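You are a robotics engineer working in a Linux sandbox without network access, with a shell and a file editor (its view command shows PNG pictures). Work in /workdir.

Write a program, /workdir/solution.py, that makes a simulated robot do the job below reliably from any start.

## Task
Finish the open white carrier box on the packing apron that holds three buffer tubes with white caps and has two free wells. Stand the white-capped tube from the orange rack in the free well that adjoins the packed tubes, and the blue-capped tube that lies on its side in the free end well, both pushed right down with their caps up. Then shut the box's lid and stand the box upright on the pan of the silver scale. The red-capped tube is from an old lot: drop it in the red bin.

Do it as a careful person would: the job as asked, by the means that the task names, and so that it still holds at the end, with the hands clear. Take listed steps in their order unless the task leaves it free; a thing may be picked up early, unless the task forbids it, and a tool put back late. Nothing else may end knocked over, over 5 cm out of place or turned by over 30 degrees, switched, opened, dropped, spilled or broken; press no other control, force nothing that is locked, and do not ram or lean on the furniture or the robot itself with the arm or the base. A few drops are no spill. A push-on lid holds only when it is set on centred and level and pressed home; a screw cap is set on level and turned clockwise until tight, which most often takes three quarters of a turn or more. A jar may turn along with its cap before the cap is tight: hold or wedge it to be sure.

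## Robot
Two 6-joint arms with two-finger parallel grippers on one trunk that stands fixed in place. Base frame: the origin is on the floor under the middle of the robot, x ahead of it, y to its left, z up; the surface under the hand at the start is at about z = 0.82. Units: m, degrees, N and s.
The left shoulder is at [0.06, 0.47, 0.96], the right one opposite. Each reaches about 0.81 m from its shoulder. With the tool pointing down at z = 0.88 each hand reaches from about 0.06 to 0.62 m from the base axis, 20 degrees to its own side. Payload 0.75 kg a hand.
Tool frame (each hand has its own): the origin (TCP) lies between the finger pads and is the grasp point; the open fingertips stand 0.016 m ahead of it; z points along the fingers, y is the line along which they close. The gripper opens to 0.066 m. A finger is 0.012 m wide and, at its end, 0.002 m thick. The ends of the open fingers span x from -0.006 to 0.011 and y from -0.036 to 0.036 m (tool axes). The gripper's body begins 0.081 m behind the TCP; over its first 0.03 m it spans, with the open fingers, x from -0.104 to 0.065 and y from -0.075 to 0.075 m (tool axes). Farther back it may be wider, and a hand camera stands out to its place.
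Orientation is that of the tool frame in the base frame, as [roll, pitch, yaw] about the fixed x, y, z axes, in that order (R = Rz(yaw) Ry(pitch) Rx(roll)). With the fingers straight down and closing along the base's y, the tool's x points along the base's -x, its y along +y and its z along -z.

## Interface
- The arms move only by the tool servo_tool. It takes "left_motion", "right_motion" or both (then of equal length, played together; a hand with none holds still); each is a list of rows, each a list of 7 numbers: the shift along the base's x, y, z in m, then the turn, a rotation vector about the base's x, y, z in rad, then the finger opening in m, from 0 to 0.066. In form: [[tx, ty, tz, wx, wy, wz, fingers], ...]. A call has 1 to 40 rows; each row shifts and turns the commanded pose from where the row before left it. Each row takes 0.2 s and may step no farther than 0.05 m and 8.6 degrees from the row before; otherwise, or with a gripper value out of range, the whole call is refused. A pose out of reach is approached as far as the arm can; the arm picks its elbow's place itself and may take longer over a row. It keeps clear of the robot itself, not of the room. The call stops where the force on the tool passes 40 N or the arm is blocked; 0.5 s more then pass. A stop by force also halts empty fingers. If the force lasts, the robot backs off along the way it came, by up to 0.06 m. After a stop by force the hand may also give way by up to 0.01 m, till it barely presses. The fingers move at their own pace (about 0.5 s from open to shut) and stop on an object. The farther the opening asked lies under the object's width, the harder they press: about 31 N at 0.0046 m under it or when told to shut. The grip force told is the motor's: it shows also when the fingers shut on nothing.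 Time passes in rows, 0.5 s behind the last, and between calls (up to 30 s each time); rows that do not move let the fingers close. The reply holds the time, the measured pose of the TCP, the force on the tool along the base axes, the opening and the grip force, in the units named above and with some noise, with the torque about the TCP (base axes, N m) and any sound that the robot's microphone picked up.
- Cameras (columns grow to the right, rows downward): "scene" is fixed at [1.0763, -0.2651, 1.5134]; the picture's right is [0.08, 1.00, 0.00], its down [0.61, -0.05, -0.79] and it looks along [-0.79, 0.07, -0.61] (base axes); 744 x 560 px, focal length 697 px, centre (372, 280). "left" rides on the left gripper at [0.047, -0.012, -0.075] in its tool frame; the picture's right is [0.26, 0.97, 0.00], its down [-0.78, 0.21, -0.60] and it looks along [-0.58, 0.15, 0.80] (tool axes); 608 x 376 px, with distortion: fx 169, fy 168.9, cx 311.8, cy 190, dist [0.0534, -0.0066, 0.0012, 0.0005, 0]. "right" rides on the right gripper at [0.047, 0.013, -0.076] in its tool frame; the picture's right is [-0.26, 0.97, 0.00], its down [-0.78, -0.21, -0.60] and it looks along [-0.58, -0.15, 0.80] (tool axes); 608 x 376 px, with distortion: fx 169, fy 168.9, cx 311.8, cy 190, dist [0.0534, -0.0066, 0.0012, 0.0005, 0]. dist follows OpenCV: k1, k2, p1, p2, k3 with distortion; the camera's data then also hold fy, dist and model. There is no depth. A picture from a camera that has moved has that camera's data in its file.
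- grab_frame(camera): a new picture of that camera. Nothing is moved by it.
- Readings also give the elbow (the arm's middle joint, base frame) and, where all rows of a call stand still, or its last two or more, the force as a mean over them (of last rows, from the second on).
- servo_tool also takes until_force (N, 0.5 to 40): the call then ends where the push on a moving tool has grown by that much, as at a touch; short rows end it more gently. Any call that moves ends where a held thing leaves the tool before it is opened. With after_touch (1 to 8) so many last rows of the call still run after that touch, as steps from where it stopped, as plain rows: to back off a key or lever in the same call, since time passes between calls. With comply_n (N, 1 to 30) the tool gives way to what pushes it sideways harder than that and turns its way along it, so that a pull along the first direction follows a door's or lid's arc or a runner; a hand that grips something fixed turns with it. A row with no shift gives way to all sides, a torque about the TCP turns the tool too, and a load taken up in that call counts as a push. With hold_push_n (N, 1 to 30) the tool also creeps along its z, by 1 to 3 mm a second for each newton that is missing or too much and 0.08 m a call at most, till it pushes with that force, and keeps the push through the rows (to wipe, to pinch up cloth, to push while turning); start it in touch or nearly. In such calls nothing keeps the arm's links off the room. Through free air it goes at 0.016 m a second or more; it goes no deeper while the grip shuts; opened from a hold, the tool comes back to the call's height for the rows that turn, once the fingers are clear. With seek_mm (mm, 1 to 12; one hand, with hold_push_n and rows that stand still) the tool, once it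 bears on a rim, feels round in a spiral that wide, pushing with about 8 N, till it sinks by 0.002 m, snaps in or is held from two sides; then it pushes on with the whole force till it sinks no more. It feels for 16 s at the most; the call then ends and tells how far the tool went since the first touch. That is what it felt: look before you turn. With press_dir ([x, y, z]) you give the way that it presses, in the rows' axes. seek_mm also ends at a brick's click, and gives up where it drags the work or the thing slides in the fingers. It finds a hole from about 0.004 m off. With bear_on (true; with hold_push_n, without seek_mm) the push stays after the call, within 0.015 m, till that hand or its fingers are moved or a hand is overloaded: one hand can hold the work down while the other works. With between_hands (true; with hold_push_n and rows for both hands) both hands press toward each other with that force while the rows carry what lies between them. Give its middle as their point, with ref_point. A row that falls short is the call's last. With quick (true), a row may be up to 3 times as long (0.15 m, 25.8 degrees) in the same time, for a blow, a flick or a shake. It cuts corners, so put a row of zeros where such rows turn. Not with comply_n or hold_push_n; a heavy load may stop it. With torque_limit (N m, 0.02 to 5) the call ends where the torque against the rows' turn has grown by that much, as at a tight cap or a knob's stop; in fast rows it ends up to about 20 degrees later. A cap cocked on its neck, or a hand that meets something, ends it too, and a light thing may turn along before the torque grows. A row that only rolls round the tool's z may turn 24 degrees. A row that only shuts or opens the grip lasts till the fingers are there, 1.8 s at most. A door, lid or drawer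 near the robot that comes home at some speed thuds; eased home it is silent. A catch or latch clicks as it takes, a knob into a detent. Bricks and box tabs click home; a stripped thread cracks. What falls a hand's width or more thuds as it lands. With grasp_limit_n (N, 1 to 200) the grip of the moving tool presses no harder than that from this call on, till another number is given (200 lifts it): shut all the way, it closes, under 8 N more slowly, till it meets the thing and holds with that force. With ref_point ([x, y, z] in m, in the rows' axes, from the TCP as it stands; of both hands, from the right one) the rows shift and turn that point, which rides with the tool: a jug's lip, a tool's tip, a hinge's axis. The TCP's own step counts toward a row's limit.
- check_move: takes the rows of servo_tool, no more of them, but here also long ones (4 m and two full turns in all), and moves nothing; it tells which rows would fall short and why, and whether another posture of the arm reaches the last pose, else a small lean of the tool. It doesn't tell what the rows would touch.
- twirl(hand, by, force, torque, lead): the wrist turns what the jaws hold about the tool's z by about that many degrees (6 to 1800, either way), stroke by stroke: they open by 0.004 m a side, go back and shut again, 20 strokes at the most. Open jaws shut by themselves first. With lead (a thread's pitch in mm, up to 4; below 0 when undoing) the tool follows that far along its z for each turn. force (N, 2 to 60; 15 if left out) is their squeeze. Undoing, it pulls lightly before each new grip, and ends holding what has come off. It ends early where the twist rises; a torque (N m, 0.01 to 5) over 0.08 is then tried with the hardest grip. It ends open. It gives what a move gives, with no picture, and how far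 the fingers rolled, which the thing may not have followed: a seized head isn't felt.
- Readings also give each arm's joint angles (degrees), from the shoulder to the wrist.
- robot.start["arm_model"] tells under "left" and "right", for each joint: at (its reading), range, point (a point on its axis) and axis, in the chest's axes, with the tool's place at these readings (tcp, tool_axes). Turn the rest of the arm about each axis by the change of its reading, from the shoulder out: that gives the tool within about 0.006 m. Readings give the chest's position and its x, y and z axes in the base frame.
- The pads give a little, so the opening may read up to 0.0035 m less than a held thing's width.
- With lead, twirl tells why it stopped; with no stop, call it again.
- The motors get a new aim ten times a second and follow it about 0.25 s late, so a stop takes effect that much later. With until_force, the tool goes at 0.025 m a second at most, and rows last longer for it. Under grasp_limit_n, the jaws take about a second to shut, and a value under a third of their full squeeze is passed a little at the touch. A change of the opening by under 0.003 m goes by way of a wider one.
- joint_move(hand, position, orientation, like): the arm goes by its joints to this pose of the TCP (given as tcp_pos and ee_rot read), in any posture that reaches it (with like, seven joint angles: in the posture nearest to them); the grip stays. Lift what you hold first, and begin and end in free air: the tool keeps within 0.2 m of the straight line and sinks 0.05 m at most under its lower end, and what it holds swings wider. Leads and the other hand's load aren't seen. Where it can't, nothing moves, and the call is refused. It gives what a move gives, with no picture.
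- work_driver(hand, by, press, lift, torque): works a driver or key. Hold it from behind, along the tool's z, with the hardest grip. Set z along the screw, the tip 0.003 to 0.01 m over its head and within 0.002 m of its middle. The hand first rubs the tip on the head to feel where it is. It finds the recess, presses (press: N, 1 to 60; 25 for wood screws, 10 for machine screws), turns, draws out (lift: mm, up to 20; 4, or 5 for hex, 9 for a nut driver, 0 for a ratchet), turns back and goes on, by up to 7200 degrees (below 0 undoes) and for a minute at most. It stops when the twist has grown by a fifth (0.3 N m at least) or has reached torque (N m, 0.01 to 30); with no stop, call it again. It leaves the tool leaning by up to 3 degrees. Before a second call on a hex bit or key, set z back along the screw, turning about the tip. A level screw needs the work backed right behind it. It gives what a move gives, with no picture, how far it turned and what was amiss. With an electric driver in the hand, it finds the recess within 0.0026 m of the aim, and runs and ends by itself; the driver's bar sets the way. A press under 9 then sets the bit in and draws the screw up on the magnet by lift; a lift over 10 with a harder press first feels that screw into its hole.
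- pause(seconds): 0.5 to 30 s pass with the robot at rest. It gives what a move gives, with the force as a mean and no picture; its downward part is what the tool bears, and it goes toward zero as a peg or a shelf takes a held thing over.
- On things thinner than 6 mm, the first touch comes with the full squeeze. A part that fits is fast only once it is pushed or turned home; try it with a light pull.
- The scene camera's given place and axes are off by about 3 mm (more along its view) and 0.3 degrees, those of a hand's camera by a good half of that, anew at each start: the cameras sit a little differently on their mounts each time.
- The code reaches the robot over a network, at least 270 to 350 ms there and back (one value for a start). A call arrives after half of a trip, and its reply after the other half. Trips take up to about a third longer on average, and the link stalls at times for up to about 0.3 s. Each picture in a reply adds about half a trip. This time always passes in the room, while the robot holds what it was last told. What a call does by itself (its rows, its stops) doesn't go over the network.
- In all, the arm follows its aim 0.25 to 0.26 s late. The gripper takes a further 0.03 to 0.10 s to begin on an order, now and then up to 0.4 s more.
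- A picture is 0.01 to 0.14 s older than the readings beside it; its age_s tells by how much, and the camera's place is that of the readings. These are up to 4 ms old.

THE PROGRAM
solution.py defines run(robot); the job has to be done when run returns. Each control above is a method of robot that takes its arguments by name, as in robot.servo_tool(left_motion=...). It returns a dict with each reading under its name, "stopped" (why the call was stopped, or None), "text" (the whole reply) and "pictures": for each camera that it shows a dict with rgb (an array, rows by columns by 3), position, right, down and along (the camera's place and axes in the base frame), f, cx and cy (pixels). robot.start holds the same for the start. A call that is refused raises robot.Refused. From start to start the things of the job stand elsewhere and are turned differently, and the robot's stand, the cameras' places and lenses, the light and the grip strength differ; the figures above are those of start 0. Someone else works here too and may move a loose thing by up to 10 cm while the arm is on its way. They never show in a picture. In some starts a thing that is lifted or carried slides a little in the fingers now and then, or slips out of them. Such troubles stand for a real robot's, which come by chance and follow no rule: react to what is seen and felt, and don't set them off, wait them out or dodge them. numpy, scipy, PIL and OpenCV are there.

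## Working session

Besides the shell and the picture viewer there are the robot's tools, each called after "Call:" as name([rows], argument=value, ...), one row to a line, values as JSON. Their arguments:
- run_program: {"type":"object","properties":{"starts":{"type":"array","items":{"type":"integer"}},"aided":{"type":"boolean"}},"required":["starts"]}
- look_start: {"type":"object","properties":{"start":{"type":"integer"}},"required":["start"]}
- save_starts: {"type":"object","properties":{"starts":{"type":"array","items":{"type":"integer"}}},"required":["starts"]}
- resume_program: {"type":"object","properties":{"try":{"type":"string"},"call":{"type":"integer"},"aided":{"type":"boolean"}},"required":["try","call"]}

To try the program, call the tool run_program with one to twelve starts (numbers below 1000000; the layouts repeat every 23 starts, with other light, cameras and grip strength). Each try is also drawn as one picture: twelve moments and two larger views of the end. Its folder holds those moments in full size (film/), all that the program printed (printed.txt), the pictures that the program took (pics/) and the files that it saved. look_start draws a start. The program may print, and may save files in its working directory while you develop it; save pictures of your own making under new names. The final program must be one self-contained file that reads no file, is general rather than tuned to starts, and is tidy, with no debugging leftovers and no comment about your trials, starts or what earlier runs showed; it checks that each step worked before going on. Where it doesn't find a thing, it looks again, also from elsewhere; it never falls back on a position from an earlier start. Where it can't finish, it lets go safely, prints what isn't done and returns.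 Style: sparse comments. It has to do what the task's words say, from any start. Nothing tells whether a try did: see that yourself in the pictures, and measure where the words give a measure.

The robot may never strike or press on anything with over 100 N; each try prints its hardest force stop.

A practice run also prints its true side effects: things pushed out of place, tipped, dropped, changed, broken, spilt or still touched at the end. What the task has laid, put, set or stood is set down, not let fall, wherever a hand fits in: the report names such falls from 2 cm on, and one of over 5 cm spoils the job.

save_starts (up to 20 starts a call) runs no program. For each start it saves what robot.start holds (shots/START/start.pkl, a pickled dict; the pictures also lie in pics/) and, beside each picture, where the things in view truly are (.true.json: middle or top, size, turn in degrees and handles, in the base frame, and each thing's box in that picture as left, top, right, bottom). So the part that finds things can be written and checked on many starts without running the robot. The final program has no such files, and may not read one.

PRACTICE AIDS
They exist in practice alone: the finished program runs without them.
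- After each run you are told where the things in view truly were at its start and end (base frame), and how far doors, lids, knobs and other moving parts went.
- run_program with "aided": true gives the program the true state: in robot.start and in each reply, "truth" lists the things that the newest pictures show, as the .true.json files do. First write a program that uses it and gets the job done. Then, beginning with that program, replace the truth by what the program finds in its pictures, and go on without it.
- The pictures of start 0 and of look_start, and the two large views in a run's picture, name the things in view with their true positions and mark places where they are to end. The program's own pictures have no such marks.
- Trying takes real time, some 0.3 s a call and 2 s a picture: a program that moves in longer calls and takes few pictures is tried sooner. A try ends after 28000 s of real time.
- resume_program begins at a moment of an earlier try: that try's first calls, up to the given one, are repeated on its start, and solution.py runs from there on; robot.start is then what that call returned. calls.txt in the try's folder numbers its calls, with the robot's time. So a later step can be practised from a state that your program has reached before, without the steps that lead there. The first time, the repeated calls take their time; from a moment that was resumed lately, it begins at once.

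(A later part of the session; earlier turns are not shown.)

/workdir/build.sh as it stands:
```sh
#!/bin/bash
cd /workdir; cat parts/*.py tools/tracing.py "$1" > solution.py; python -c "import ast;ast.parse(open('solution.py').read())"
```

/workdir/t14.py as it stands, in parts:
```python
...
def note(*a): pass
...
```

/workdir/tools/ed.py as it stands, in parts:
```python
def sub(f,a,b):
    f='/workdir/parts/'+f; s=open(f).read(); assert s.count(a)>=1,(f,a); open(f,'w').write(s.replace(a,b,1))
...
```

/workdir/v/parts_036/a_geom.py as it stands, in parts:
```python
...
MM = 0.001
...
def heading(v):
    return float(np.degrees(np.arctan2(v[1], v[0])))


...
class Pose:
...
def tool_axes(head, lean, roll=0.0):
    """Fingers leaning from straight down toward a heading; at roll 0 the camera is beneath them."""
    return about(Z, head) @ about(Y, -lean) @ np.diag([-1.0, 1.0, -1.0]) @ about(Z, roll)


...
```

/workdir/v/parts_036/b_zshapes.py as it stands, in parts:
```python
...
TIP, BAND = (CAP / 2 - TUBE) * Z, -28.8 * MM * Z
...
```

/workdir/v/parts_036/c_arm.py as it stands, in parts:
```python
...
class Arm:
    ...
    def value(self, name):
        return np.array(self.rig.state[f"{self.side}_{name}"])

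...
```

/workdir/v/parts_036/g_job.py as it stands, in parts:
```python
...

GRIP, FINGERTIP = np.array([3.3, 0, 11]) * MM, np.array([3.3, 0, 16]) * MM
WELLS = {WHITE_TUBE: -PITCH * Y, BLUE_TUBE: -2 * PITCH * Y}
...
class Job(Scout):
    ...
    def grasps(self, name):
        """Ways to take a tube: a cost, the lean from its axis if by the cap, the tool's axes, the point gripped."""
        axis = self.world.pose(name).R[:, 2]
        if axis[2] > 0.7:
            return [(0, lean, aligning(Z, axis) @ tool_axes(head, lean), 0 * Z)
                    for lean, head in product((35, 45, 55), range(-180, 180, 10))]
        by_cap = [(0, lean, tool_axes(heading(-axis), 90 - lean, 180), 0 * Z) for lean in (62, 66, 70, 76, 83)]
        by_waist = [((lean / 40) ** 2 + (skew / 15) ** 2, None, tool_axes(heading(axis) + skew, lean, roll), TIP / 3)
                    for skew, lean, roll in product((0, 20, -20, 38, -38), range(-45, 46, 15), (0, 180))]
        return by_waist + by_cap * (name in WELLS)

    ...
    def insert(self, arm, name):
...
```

View /workdir/v/a.png

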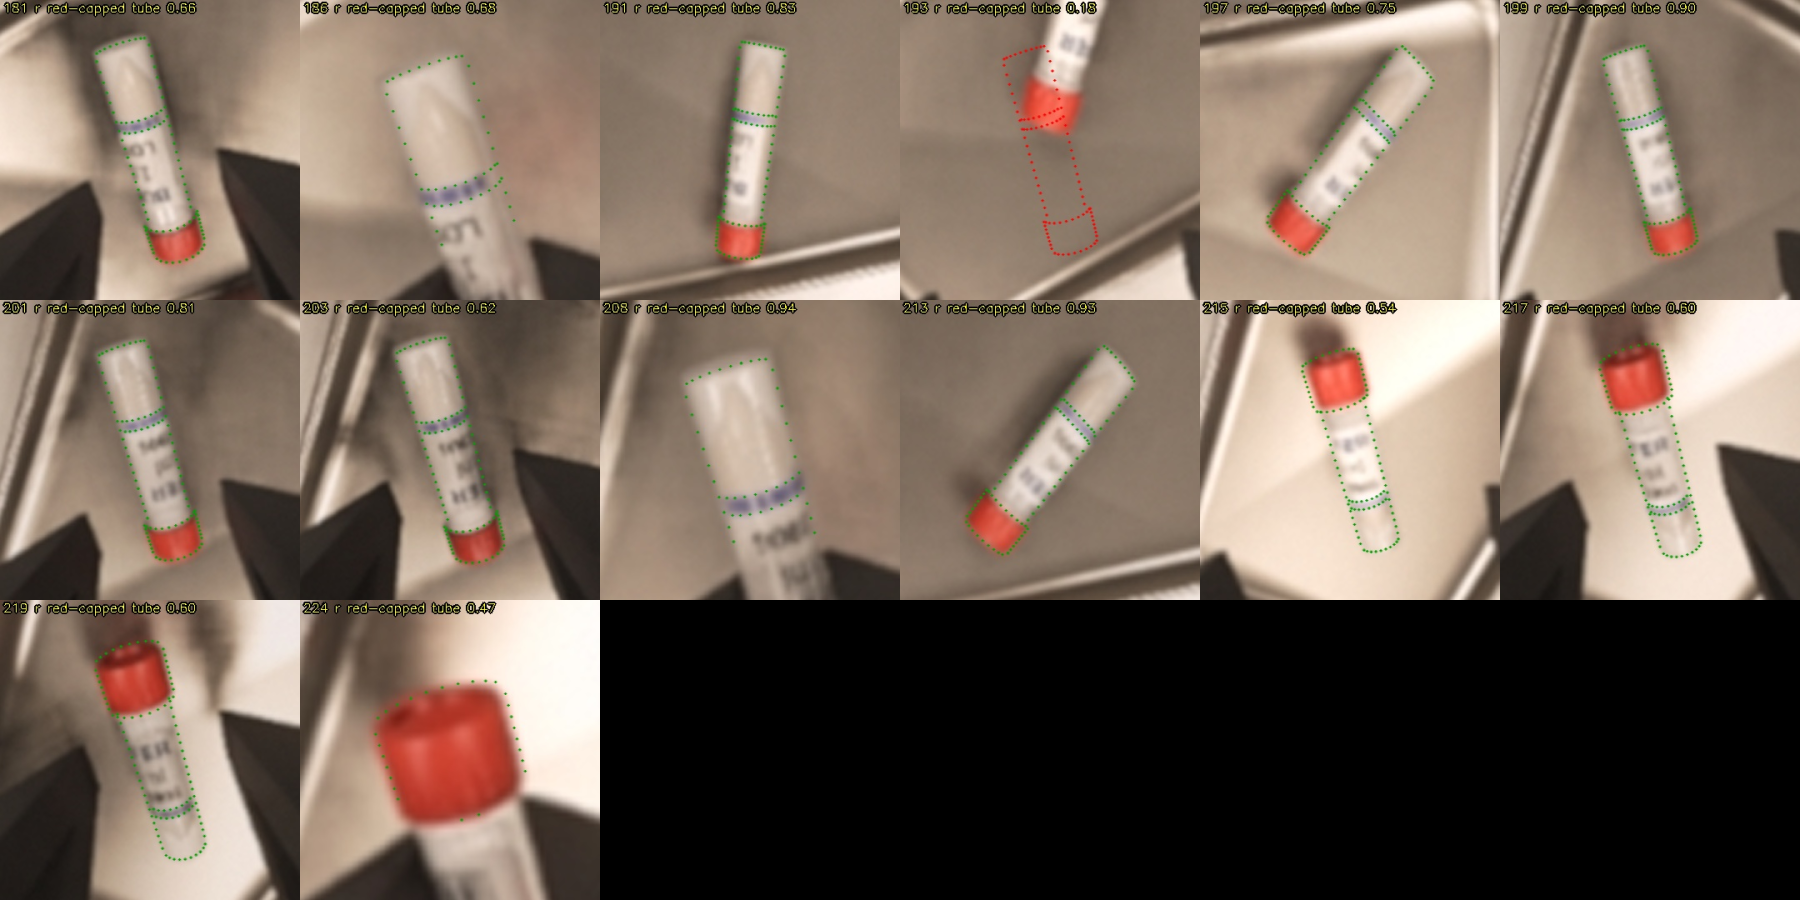

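```bash
cd /workdir && python - <<'EOF'
import sys; sys.path.insert(0,'tools')
from ed import *
sub('g_job.py','''        by_waist = [((lean / 40) ** 2 + (skew / 15) ** 2, None, tool_axes(heading(axis) + skew, lean, roll), TIP / 3)''','''        by_waist = [((lean / 40) ** 2 + (skew / 15) ** 2, None, tool_axes(heading(axis) + skew, lean, roll), WAIST)''')
sub('g_job.py','''GRIP, FINGERTIP = np.array([3.3, 0, 11]) * MM, np.array([3.3, 0, 16]) * MM''','''GRIP, FINGERTIP, WAIST = np.array([3.3, 0, 11]) * MM, np.array([3.3, 0, 16]) * MM, -0.018 * Z''')
EOF
cat > exp_bump.py <<'EOF'
# fault injection, development only: the first descent of the blue tube goes 9 mm too far toward the lid
_track=Job.track; _done=[]
def track(self,name,sources,slip=0.01):
    r=_track(self,name,sources,slip)
    if name==BLUE_TUBE and slip>.1 and not _done:
        _done.append(1); v=self.world.value[name]; self.world.value[name]=Pose(v.p-0.009*Z,v.R); note('FAULT')
    return r
Job.track=track
EOF
./build.sh exp_bump.py
```

```text
(no output)
```

Call:
run_program(starts=[112,204,120], aided=true)

```text
start 112: the program crashed; ended at 278 s after 105 calls; force stops 0; side effects: task tube is still touched; picture: runs/038_start112/film.png
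truly, at the start (base frame, m): packed small tube middle [0.636, 0.138, 0.846], turned -90.0 degrees; fourth well of the carrier box in dial pocket 3 top [0.4, 0.315, 0.822], turned -90.0 degrees; loose small tube middle [0.433, 0.177, 0.826], turned 0.0 degrees; last well of the carrier box in dial pocket 3 top [0.4, 0.3, 0.822], turned -90.0 degrees; box lid middle [0.417, 0.33, 0.883], turned to 120.0 degrees (shut 0.0, open 115.0); carrier box middle [0.4, 0.33, 0.845], turned -90.0 degrees; check scale pan top [0.368, 0.07, 0.838], turned -90.0 degrees; red-capped old-lot tube middle [0.53, -0.081, 0.83], turned -101.0 degrees; reject bin middle [0.303, -0.179, 0.855], turned 35.0 degrees; print button middle [0.513, -0.315, 0.9], slid to -0.0 (shut 0.0, open 0.004); label printer plug middle [0.602, -0.477, 0.872], turned -90.0 degrees; label printer cord middle [0.546, -0.422, 0.831]; shipping carton left flap middle [0.462, -0.719, 0.904], turned to 7.0 degrees (shut -90.0, open 60.0); printer lid middle [0.591, -0.285, 0.902], turned to -0.0 degrees (shut 0.0, open 105.0); label printer middle [0.551, -0.285, 0.857], turned -90.0 degrees; shipping carton front flap middle [0.415, -0.797, 0.909], turned to 6.0 degrees (shut -90.0, open 60.0)
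truly, at the end (base frame, m): packed small tube middle [0.4, 0.316, 0.845], turned -77.0 degrees; fourth well of the carrier box in dial pocket 3 top [0.399, 0.315, 0.822], turned -91.0 degrees; loose small tube middle [0.408, 0.302, 0.94], turned 35.0 degrees; last well of the carrier box in dial pocket 3 top [0.399, 0.3, 0.822], turned -91.0 degrees; box lid middle [0.421, 0.33, 0.878], turned to 150.0 degrees (shut 0.0, open 115.0); carrier box middle [0.399, 0.33, 0.845], turned -91.0 degrees; check scale pan top [0.368, 0.07, 0.838], turned -90.0 degrees; red-capped old-lot tube middle [0.53, -0.081, 0.83], turned -101.0 degrees; reject bin middle [0.303, -0.179, 0.855], turned 35.0 degrees; packed small tube middle [0.399, 0.33, 0.845], turned -17.0 degrees; packed small tube middle [0.4, 0.345, 0.845], turned -54.0 degrees; packed small tube middle [0.4, 0.361, 0.845], turned -91.0 degrees; check scale middle [0.35, 0.07, 0.829], turned -90.0 degrees; box lid middle [0.567, 0.25, 0.889], turned to 120.0 degrees (shut 0.0, open 115.0); check scale tare button middle [0.292, 0.025, 0.839], slid to -0.0 (shut 0.0, open 0.002); carrier box middle [0.55, 0.25, 0.851], turned -90.0 degrees
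truly, parts that move: box lid turns from 0 (shut) to 115 (open) degrees: 120 at the start, 120 to 120.1 on the way, 120.1 at the end; print button slides from 0 (shut) to 4 (open) mm: -0 at the start, -0 to -0 on the way, -0 at the end; shipping carton left flap turns from -90 (shut) to 60 (open) degrees: 7 at the start, 7 to 7 on the way, 7 at the end; printer lid turns from 0 (shut) to 105 (open) degrees: -0 at the start, -0 to -0 on the way, -0 at the end; shipping carton front flap turns from -90 (shut) to 60 (open) degrees: 6 at the start, 6 to 6 on the way, 6 at the end; box lid turns from 0 (shut) to 115 (open) degrees: 120 at the start, 120 to 120.7 on the way, 120.7 at the end; check scale tare button slides from 0 (shut) to 2 (open) mm: -0 at the start, -0 to -0 on the way, -0 at the end; box lid turns from 0 (shut) to 115 (open) degrees: 120 at the start, 120 to 120 on the way, 120 at the end
Traceback (most recent call last):
  File "solution.py", line 1910, in run
    job.achieve(*steps[0][1:])
    ~~~~~~~~~~~^^^^^^^^^^^^^^^
  File "solution.py", line 1880, in achieve
    return step(*args)
  File "solution.py", line 1662, in pack
    self.need(BOX, name)
    ~~~~~~~~~^^^^^^^^^^^
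  File "solution.py", line 1430, in need
    self.find(name)
    ~~~~~~~~~^^^^^^
  File "solution.py", line 1376, in find
    for view in self.lookouts(name, last, scene):
                ~~~~~~~~~~~~~^^^^^^^^^^^^^^^^^^^
  File "solution.py", line 1309, in lookouts
    yield self.peer(target, 0.28, depth=np.inf if target is last else NEAR_SIDE, opening=0.01,
          ~~~~~~~~~^^^^^^^^^^^^^^^^^^^^^^^^^^^^^^^^^^^^^^^^^^^^^^^^^^^^^^^^^^^^^^^^^^^^^^^^^^^
  File "solution.py", line 1294, in peer
    arm, goal, width = cheapest(options, "look there")
                       ~~~~~~~~^^^^^^^^^^^^^^^^^^^^^^^
  File "solution.py", line 1020, in cheapest
    PLAN(what, cost, choice)
    ~~~~^^^^^^^^^^^^^^^^^^^^
  File "solution.py", line 1945, in PLAN
    def PLAN(what,cost,choice): note('PLAN',what,'%.2f'%cost,[getattr(c,'side',None) or (np.round(c,2).tolist() if np.ndim(c)==0 and not isinstance(c,Pose) else ('h%.0f l%.0f'%(heading(c[:,2]),angle(c[:,2],-Z)) if np.ndim(c)==2 else '')) for c in choice])
                                                                                         ~~~~~~~~^^^^^
TypeError: unsupported operand type(s) for *: 'NoneType' and 'float'

start 204: the program crashed; ended at 270 s after 92 calls; force stops 0; side effects: task tube is still touched; picture: runs/038_start204/film.png
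truly, at the start (base frame, m): packed small tube middle [0.636, 0.138, 0.846], turned -90.0 degrees; fourth well of the carrier box in dial pocket 3 top [0.4, 0.315, 0.822], turned -90.0 degrees; loose small tube middle [0.433, 0.177, 0.826], turned 0.0 degrees; last well of the carrier box in dial pocket 3 top [0.4, 0.3, 0.822], turned -90.0 degrees; box lid middle [0.417, 0.33, 0.883], turned to 120.0 degrees (shut 0.0, open 115.0); carrier box middle [0.4, 0.33, 0.845], turned -90.0 degrees; check scale pan top [0.368, 0.07, 0.838], turned -90.0 degrees; red-capped old-lot tube middle [0.53, -0.081, 0.83], turned -101.0 degrees; reject bin middle [0.303, -0.179, 0.855], turned 35.0 degrees; print button middle [0.513, -0.315, 0.9], slid to -0.0 (shut 0.0, open 0.004); label printer plug middle [0.602, -0.477, 0.872], turned -90.0 degrees; label printer cord middle [0.546, -0.422, 0.831]; shipping carton left flap middle [0.462, -0.719, 0.904], turned to 7.0 degrees (shut -90.0, open 60.0); printer lid middle [0.591, -0.285, 0.902], turned to -0.0 degrees (shut 0.0, open 105.0); label printer middle [0.551, -0.285, 0.857], turned -90.0 degrees; packed small tube middle [0.4, 0.36, 0.845], turned -90.0 degrees
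truly, at the end (base frame, m): packed small tube middle [0.4, 0.315, 0.845], turned -78.0 degrees; fourth well of the carrier box in dial pocket 3 top [0.399, 0.315, 0.822], turned -91.0 degrees; loose small tube middle [0.408, 0.3, 0.941], turned 35.0 degrees; last well of the carrier box in dial pocket 3 top [0.399, 0.3, 0.822], turned -91.0 degrees; box lid middle [0.42, 0.33, 0.881], turned to 137.7 degrees (shut 0.0, open 115.0); carrier box middle [0.4, 0.33, 0.845], turned -91.0 degrees; red-capped old-lot tube middle [0.53, -0.081, 0.83], turned -101.0 degrees; reject bin middle [0.303, -0.179, 0.855], turned 35.0 degrees; packed small tube middle [0.4, 0.33, 0.845], turned -17.0 degrees; packed small tube middle [0.4, 0.345, 0.845], turned -54.0 degrees; packed small tube middle [0.4, 0.36, 0.845], turned -91.0 degrees; check scale middle [0.35, 0.07, 0.829], turned -90.0 degrees; box lid middle [0.567, 0.25, 0.889], turned to 120.0 degrees (shut 0.0, open 115.0); check scale tare button middle [0.292, 0.025, 0.839], slid to -0.0 (shut 0.0, open 0.002); carrier box middle [0.55, 0.25, 0.851], turned -90.0 degrees; tube rack middle [0.643, 0.085, 0.831], turned -93.0 degrees
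truly, parts that move: box lid turns from 0 (shut) to 115 (open) degrees: 120 at the start, 120 to 120.1 on the way, 120.1 at the end; print button slides from 0 (shut) to 4 (open) mm: -0 at the start, -0 to -0 on the way, -0 at the end; shipping carton left flap turns from -90 (shut) to 60 (open) degrees: 7 at the start, 7 to 7 on the way, 7 at the end; printer lid turns from 0 (shut) to 105 (open) degrees: -0 at the start, -0 to -0 on the way, -0 at the end; box lid turns from 0 (shut) to 115 (open) degrees: 120 at the start, 120 to 137.7 on the way, 137.7 at the end; box lid turns from 0 (shut) to 115 (open) degrees: 120 at the start, 120 to 120 on the way, 120 at the end; check scale tare button slides from 0 (shut) to 2 (open) mm: -0 at the start, -0 to -0 on the way, -0 at the end; top drawer slides from 0 (shut) to 340 (open) mm: 0 at the start, 0 to 0 on the way, 0 at the end
Traceback (most recent call last):
  File "solution.py", line 1910, in run
    job.achieve(*steps[0][1:])
    ~~~~~~~~~~~^^^^^^^^^^^^^^^
  File "solution.py", line 1880, in achieve
    return step(*args)
  File "solution.py", line 1662, in pack
    self.need(BOX, name)
    ~~~~~~~~~^^^^^^^^^^^
  File "solution.py", line 1430, in need
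    self.find(name)
    ~~~~~~~~~^^^^^^
  File "solution.py", line 1376, in find
    for view in self.lookouts(name, last, scene):
                ~~~~~~~~~~~~~^^^^^^^^^^^^^^^^^^^
  File "solution.py", line 1309, in lookouts
    yield self.peer(target, 0.28, depth=np.inf if target is last else NEAR_SIDE, opening=0.01,
          ~~~~~~~~~^^^^^^^^^^^^^^^^^^^^^^^^^^^^^^^^^^^^^^^^^^^^^^^^^^^^^^^^^^^^^^^^^^^^^^^^^^^
  File "solution.py", line 1294, in peer
    arm, goal, width = cheapest(options, "look there")
                       ~~~~~~~~^^^^^^^^^^^^^^^^^^^^^^^
  File "solution.py", line 1020, in cheapest
    PLAN(what, cost, choice)
    ~~~~^^^^^^^^^^^^^^^^^^^^
  File "solution.py", line 1945, in PLAN
    def PLAN(what,cost,choice): note('PLAN',what,'%.2f'%cost,[getattr(c,'side',None) or (np.round(c,2).tolist() if np.ndim(c)==0 and not isinstance(c,Pose) else ('h%.0f l%.0f'%(heading(c[:,2]),angle(c[:,2],-Z)) if np.ndim(c)==2 else '')) for c in choice])
                                                                                         ~~~~~~~~^^^^^
TypeError: unsupported operand type(s) for *: 'NoneType' and 'float'

start 120: the program ran to its end; ended at 560 s after 199 calls; force stops 0; side effects: none; picture: runs/038_start120/film.png
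truly, at the start (base frame, m): packed small tube middle [0.636, -0.062, 0.846], turned -90.0 degrees; fourth well of the carrier box in dial pocket 3 top [0.4, 0.115, 0.822], turned -90.0 degrees; loose small tube middle [0.433, -0.023, 0.826], turned 0.0 degrees; last well of the carrier box in dial pocket 3 top [0.4, 0.1, 0.822], turned -90.0 degrees; box lid middle [0.417, 0.13, 0.883], turned to 120.0 degrees (shut 0.0, open 115.0); carrier box middle [0.4, 0.13, 0.845], turned -90.0 degrees; check scale pan top [0.368, -0.13, 0.838], turned -90.0 degrees; red-capped old-lot tube middle [0.53, -0.281, 0.83], turned -101.0 degrees; reject bin middle [0.274, -0.382, 0.855], turned 9.0 degrees; packed small tube middle [0.4, 0.13, 0.845], turned -16.0 degrees; packed small tube middle [0.4, 0.145, 0.845], turned -53.0 degrees; packed small tube middle [0.4, 0.16, 0.845], turned -90.0 degrees; check scale tare button middle [0.292, -0.175, 0.839], slid to -0.0 (shut 0.0, open 0.002); check scale middle [0.35, -0.13, 0.829], turned -90.0 degrees; box lid middle [0.567, 0.05, 0.889], turned to 120.0 degrees (shut 0.0, open 115.0); carrier box middle [0.55, 0.05, 0.851], turned -90.0 degrees
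truly, at the end (base frame, m): fourth well of the carrier box in dial pocket 3 top [0.372, -0.148, 0.84], turned -80.0 degrees; last well of the carrier box in dial pocket 3 top [0.375, -0.162, 0.84], turned -80.0 degrees; box lid middle [0.368, -0.133, 0.889], turned to -0.0 degrees (shut 0.0, open 115.0); carrier box middle [0.37, -0.133, 0.863], turned -80.0 degrees; check scale pan top [0.368, -0.13, 0.838], turned -90.0 degrees; red-capped old-lot tube middle [0.274, -0.386, 0.83], turned -168.0 degrees; reject bin middle [0.274, -0.382, 0.855], turned 9.0 degrees; print button middle [0.513, -0.515, 0.9], slid to -0.0 (shut 0.0, open 0.004); check scale tare button middle [0.292, -0.175, 0.839], slid to -0.0 (shut 0.0, open 0.002); label printer middle [0.551, -0.485, 0.857], turned -90.0 degrees; printer lid middle [0.591, -0.485, 0.902], turned to -0.0 degrees (shut 0.0, open 105.0)
truly, parts that move: box lid turns from 0 (shut) to 115 (open) degrees: 120 at the start, 120 to 120 on the way, 120 at the end; check scale tare button slides from 0 (shut) to 2 (open) mm: -0 at the start, -0 to -0 on the way, -0 at the end; box lid turns from 0 (shut) to 115 (open) degrees: 120 at the start, 120 to 120 on the way, 120 at the end; check button slides from 0 (shut) to 4 (open) mm: -0 at the start, -0 to -0 on the way, -0 at the end; top drawer slides from 0 (shut) to 340 (open) mm: 0 at the start, 0 to 0 on the way, 0 at the end; print button slides from 0 (shut) to 4 (open) mm: -0 at the start, -0 to -0 on the way, -0 at the end; box lid turns from 0 (shut) to 115 (open) degrees: 120 at the start, -0 to 150 on the way, -0 at the end; reset button slides from 0 (shut) to 4 (open) mm: -0 at the start, -0 to -0 on the way, -0 at the end
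```

```bash
cd /workdir && ls runs | tail -4 && python - <<'EOF'
s=open('tools/tracing.py').read()
s=s.replace("for c in choice])","for c in choice if c is not None])")
open('tools/tracing.py','w').write(s)
EOF
grep -c "if c is not None" tools/tracing.py; grep -n "WAIST\|BESIDE" parts/g_job.py | cut -c1-140; ./build.sh exp_bump.py; tools/s.sh 038; sed -n '/FAULT/,/STEP shut/p' runs/038_start120/notes.txt | grep -a "^tip\|TROUBLE\|PLAN\|HUNT\|^IN" | sed 's/held \[[^]]*\] \[([^)]*)\]//' | cut -c1-150 | head -30
```

```text
037_start204
038_start112
038_start120
038_start204
1
5:GRIP, FINGERTIP, WAIST = np.array([3.3, 0, 11]) * MM, np.array([3.3, 0, 16]) * MM, -0.018 * Z
7:BESIDE = -0.025 * X  # from its well to where a held tube shows clear of the packed caps
48:        by_waist = [((lean / 40) ** 2 + (skew / 15) ** 2, None, tool_axes(heading(axis) + skew, lean, roll), WAIST)
124:            places = (0.031, 0 * Z, 0), (0.031, 0 * Z, 1), (0.062, BESIDE, 1)
164:        self.travel(arm, at(0.09, BESIDE), clear=0.025)
166:        arm.move(at(0.068, BESIDE), 0.008)
176:            arm.move(at(0.062, BESIDE), 0.008)
== 038_start112: h36;in2;S0.75 tint 0.02 proud 0.8;h74;TROUBLE Lost('the box is not where it was') 105
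== 038_start120: h55;in1;S0.87 tint 0.04 proud -0.1;h73;TROUBLE Lost('the box is not where it was') 88;in1;S0.45 tint 0.29 proud 0.5;LID [0.59 0.32 0.23 0.24];p52.3;LID [0.65 0.55 0.28];h90;bin213
== 038_start204: h36;in1;S0.88 tint 0.04 proud 1.2;h74;TROUBLE Lost('the box is not where it was') 92
tip [1.3 -0.5 59.2] [-7.1 -6.3]  [([0.399, 0.129, 0.845], 0, -91.0), ([0.417, 0.128, 0.882], 126.7, None)]
tip [-4.7 0.4 50.7] [-6.9 -6.2]  [([0.401, 0.129, 0.846], 6, -92.0), ([0.427, 0.128, 0.877], 150.0, None)]
TROUBLE Lost('the box is not where it was') 88
PLAN look there 0.30 ['left', '', 0.01]
HUNT 92 l box 0.79 (0.400 0.126 -2) | 0.64 (0.400 0.125 -2) | 0.63 (0.400 0.126 178) | 0.56 (0.400 0.141 178)
PLAN look there 0.11 ['left', '', 0.07]
HUNT 94 l box 0.72 (0.399 0.126 -2) | 0.54 (0.398 0.126 178) | 0.42 (0.399 0.112 -2) | 0.41 (0.399 0.142 178)
PLAN put the blue-capped tube in 1.62 [20]
tip [-19.7 -2.0 92.5] [-7.9 -6. ]  [([0.398, 0.129, 0.845], 0, -92.0), ([0.421, 0.128, 0.878], 150.0, None)]
tip [-27.0 -1.0 63.1] [-6.9 -6.1]  [([0.398, 0.129, 0.845], 0, -92.0), ([0.421, 0.128, 0.878], 150.0, None)]
PLAN watch the box 0.57 ['', -80, 50, -135, 0.16]
tip [-17.3 3.7 61.0] [-8.1 -7. ]  [([0.398, 0.129, 0.845], 0, -92.0), ([0.421, 0.128, 0.878], 150.0, None)]
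tip [-0.5 -0.3 58.1] [-7.4 -5.9]  [([0.398, 0.129, 0.845], 0, -92.0), ([0.421, 0.128, 0.878], 150.0, None)]
tip [0.3 2.0 48.2] [-7.7 -6.5]  [([0.398, 0.129, 0.845], 0, -92.0), ([0.421, 0.128, 0.878], 150.0, None)]
tip [0.6 0.8 37.1] [-7.6 -6.1]  [([0.398, 0.129, 0.845], 0, -92.0), ([0.421, 0.128, 0.878], 150.0, None)]
tip [-1.4 0.5 26.2] [-3.  -0.2]  [([0.398, 0.128, 0.845], 0, -93.0), ([0.42, 0.127, 0.878], 150.0, None)]
IN after 1
PLAN look there 0.17 ['left', '', 0.07]
```

```bash
cd /workdir && ls && cat build.sh && cat tools/final.py && wc -l parts/*.py && cat exp_bump.py
```

```text
build.sh
exp0.py
exp1.py
exp2.py
exp3.py
exp4.py
exp_bump.py
exp_drop.py
exp_fold.py
exp_ins.py
exp_pack.py
parts
pics
runs
shots
solution.py
start0
t.py
t10.py
t11.py
t12.py
t13.py
t14.py
t2.py
t3.py
t4.py
t5.py
t6.py
t7.py
t8.py
t9.py
tools
v
#!/bin/bash
cd /workdir; cat parts/*.py tools/tracing.py "$1" > solution.py; python -c "import ast;ast.parse(open('solution.py').read())"
"""Builds the program without development hooks."""
import glob,re,sys,ast
src=''.join(open(f).read() for f in sorted(glob.glob('/workdir/parts/*.py')))
src=re.sub(r'(?m)^ *(note|TRACE|MISS|PLAN|STOP|ROUTE|HUNT|FOLDING)\(.*\n','',src)
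src=src.replace('RECORD(robot)','robot').replace(', goal, swing, dip, roll, far))',', goal))')
ast.parse(src)
assert not re.search(r'\b(note|TRACE|MISS|PLAN|STOP|ROUTE|HUNT|FOLDING|RECORD|TRUTH|STATE|fmt)\b',src)
open(sys.argv[1] if len(sys.argv)>1 else '/workdir/solution.py','w').write(src)
print(len(src.splitlines()),'lines; longest',max(map(len,src.splitlines())))
  119 parts/a_geom.py
   97 parts/b_view.py
  227 parts/b_zfit.py
  205 parts/b_zshapes.py
  247 parts/c_arm.py
  105 parts/d_world.py
  188 parts/e_rig.py
  251 parts/f_find.py
  479 parts/g_job.py
 1918 total
# fault injection, development only: the first descent of the blue tube goes 9 mm too far toward the lid
_track=Job.track; _done=[]
def track(self,name,sources,slip=0.01):
    r=_track(self,name,sources,slip)
    if name==BLUE_TUBE and slip>.1 and not _done:
        _done.append(1); v=self.world.value[name]; self.world.value[name]=Pose(v.p-0.009*Z,v.R); note('FAULT')
    return r
Job.track=track
```

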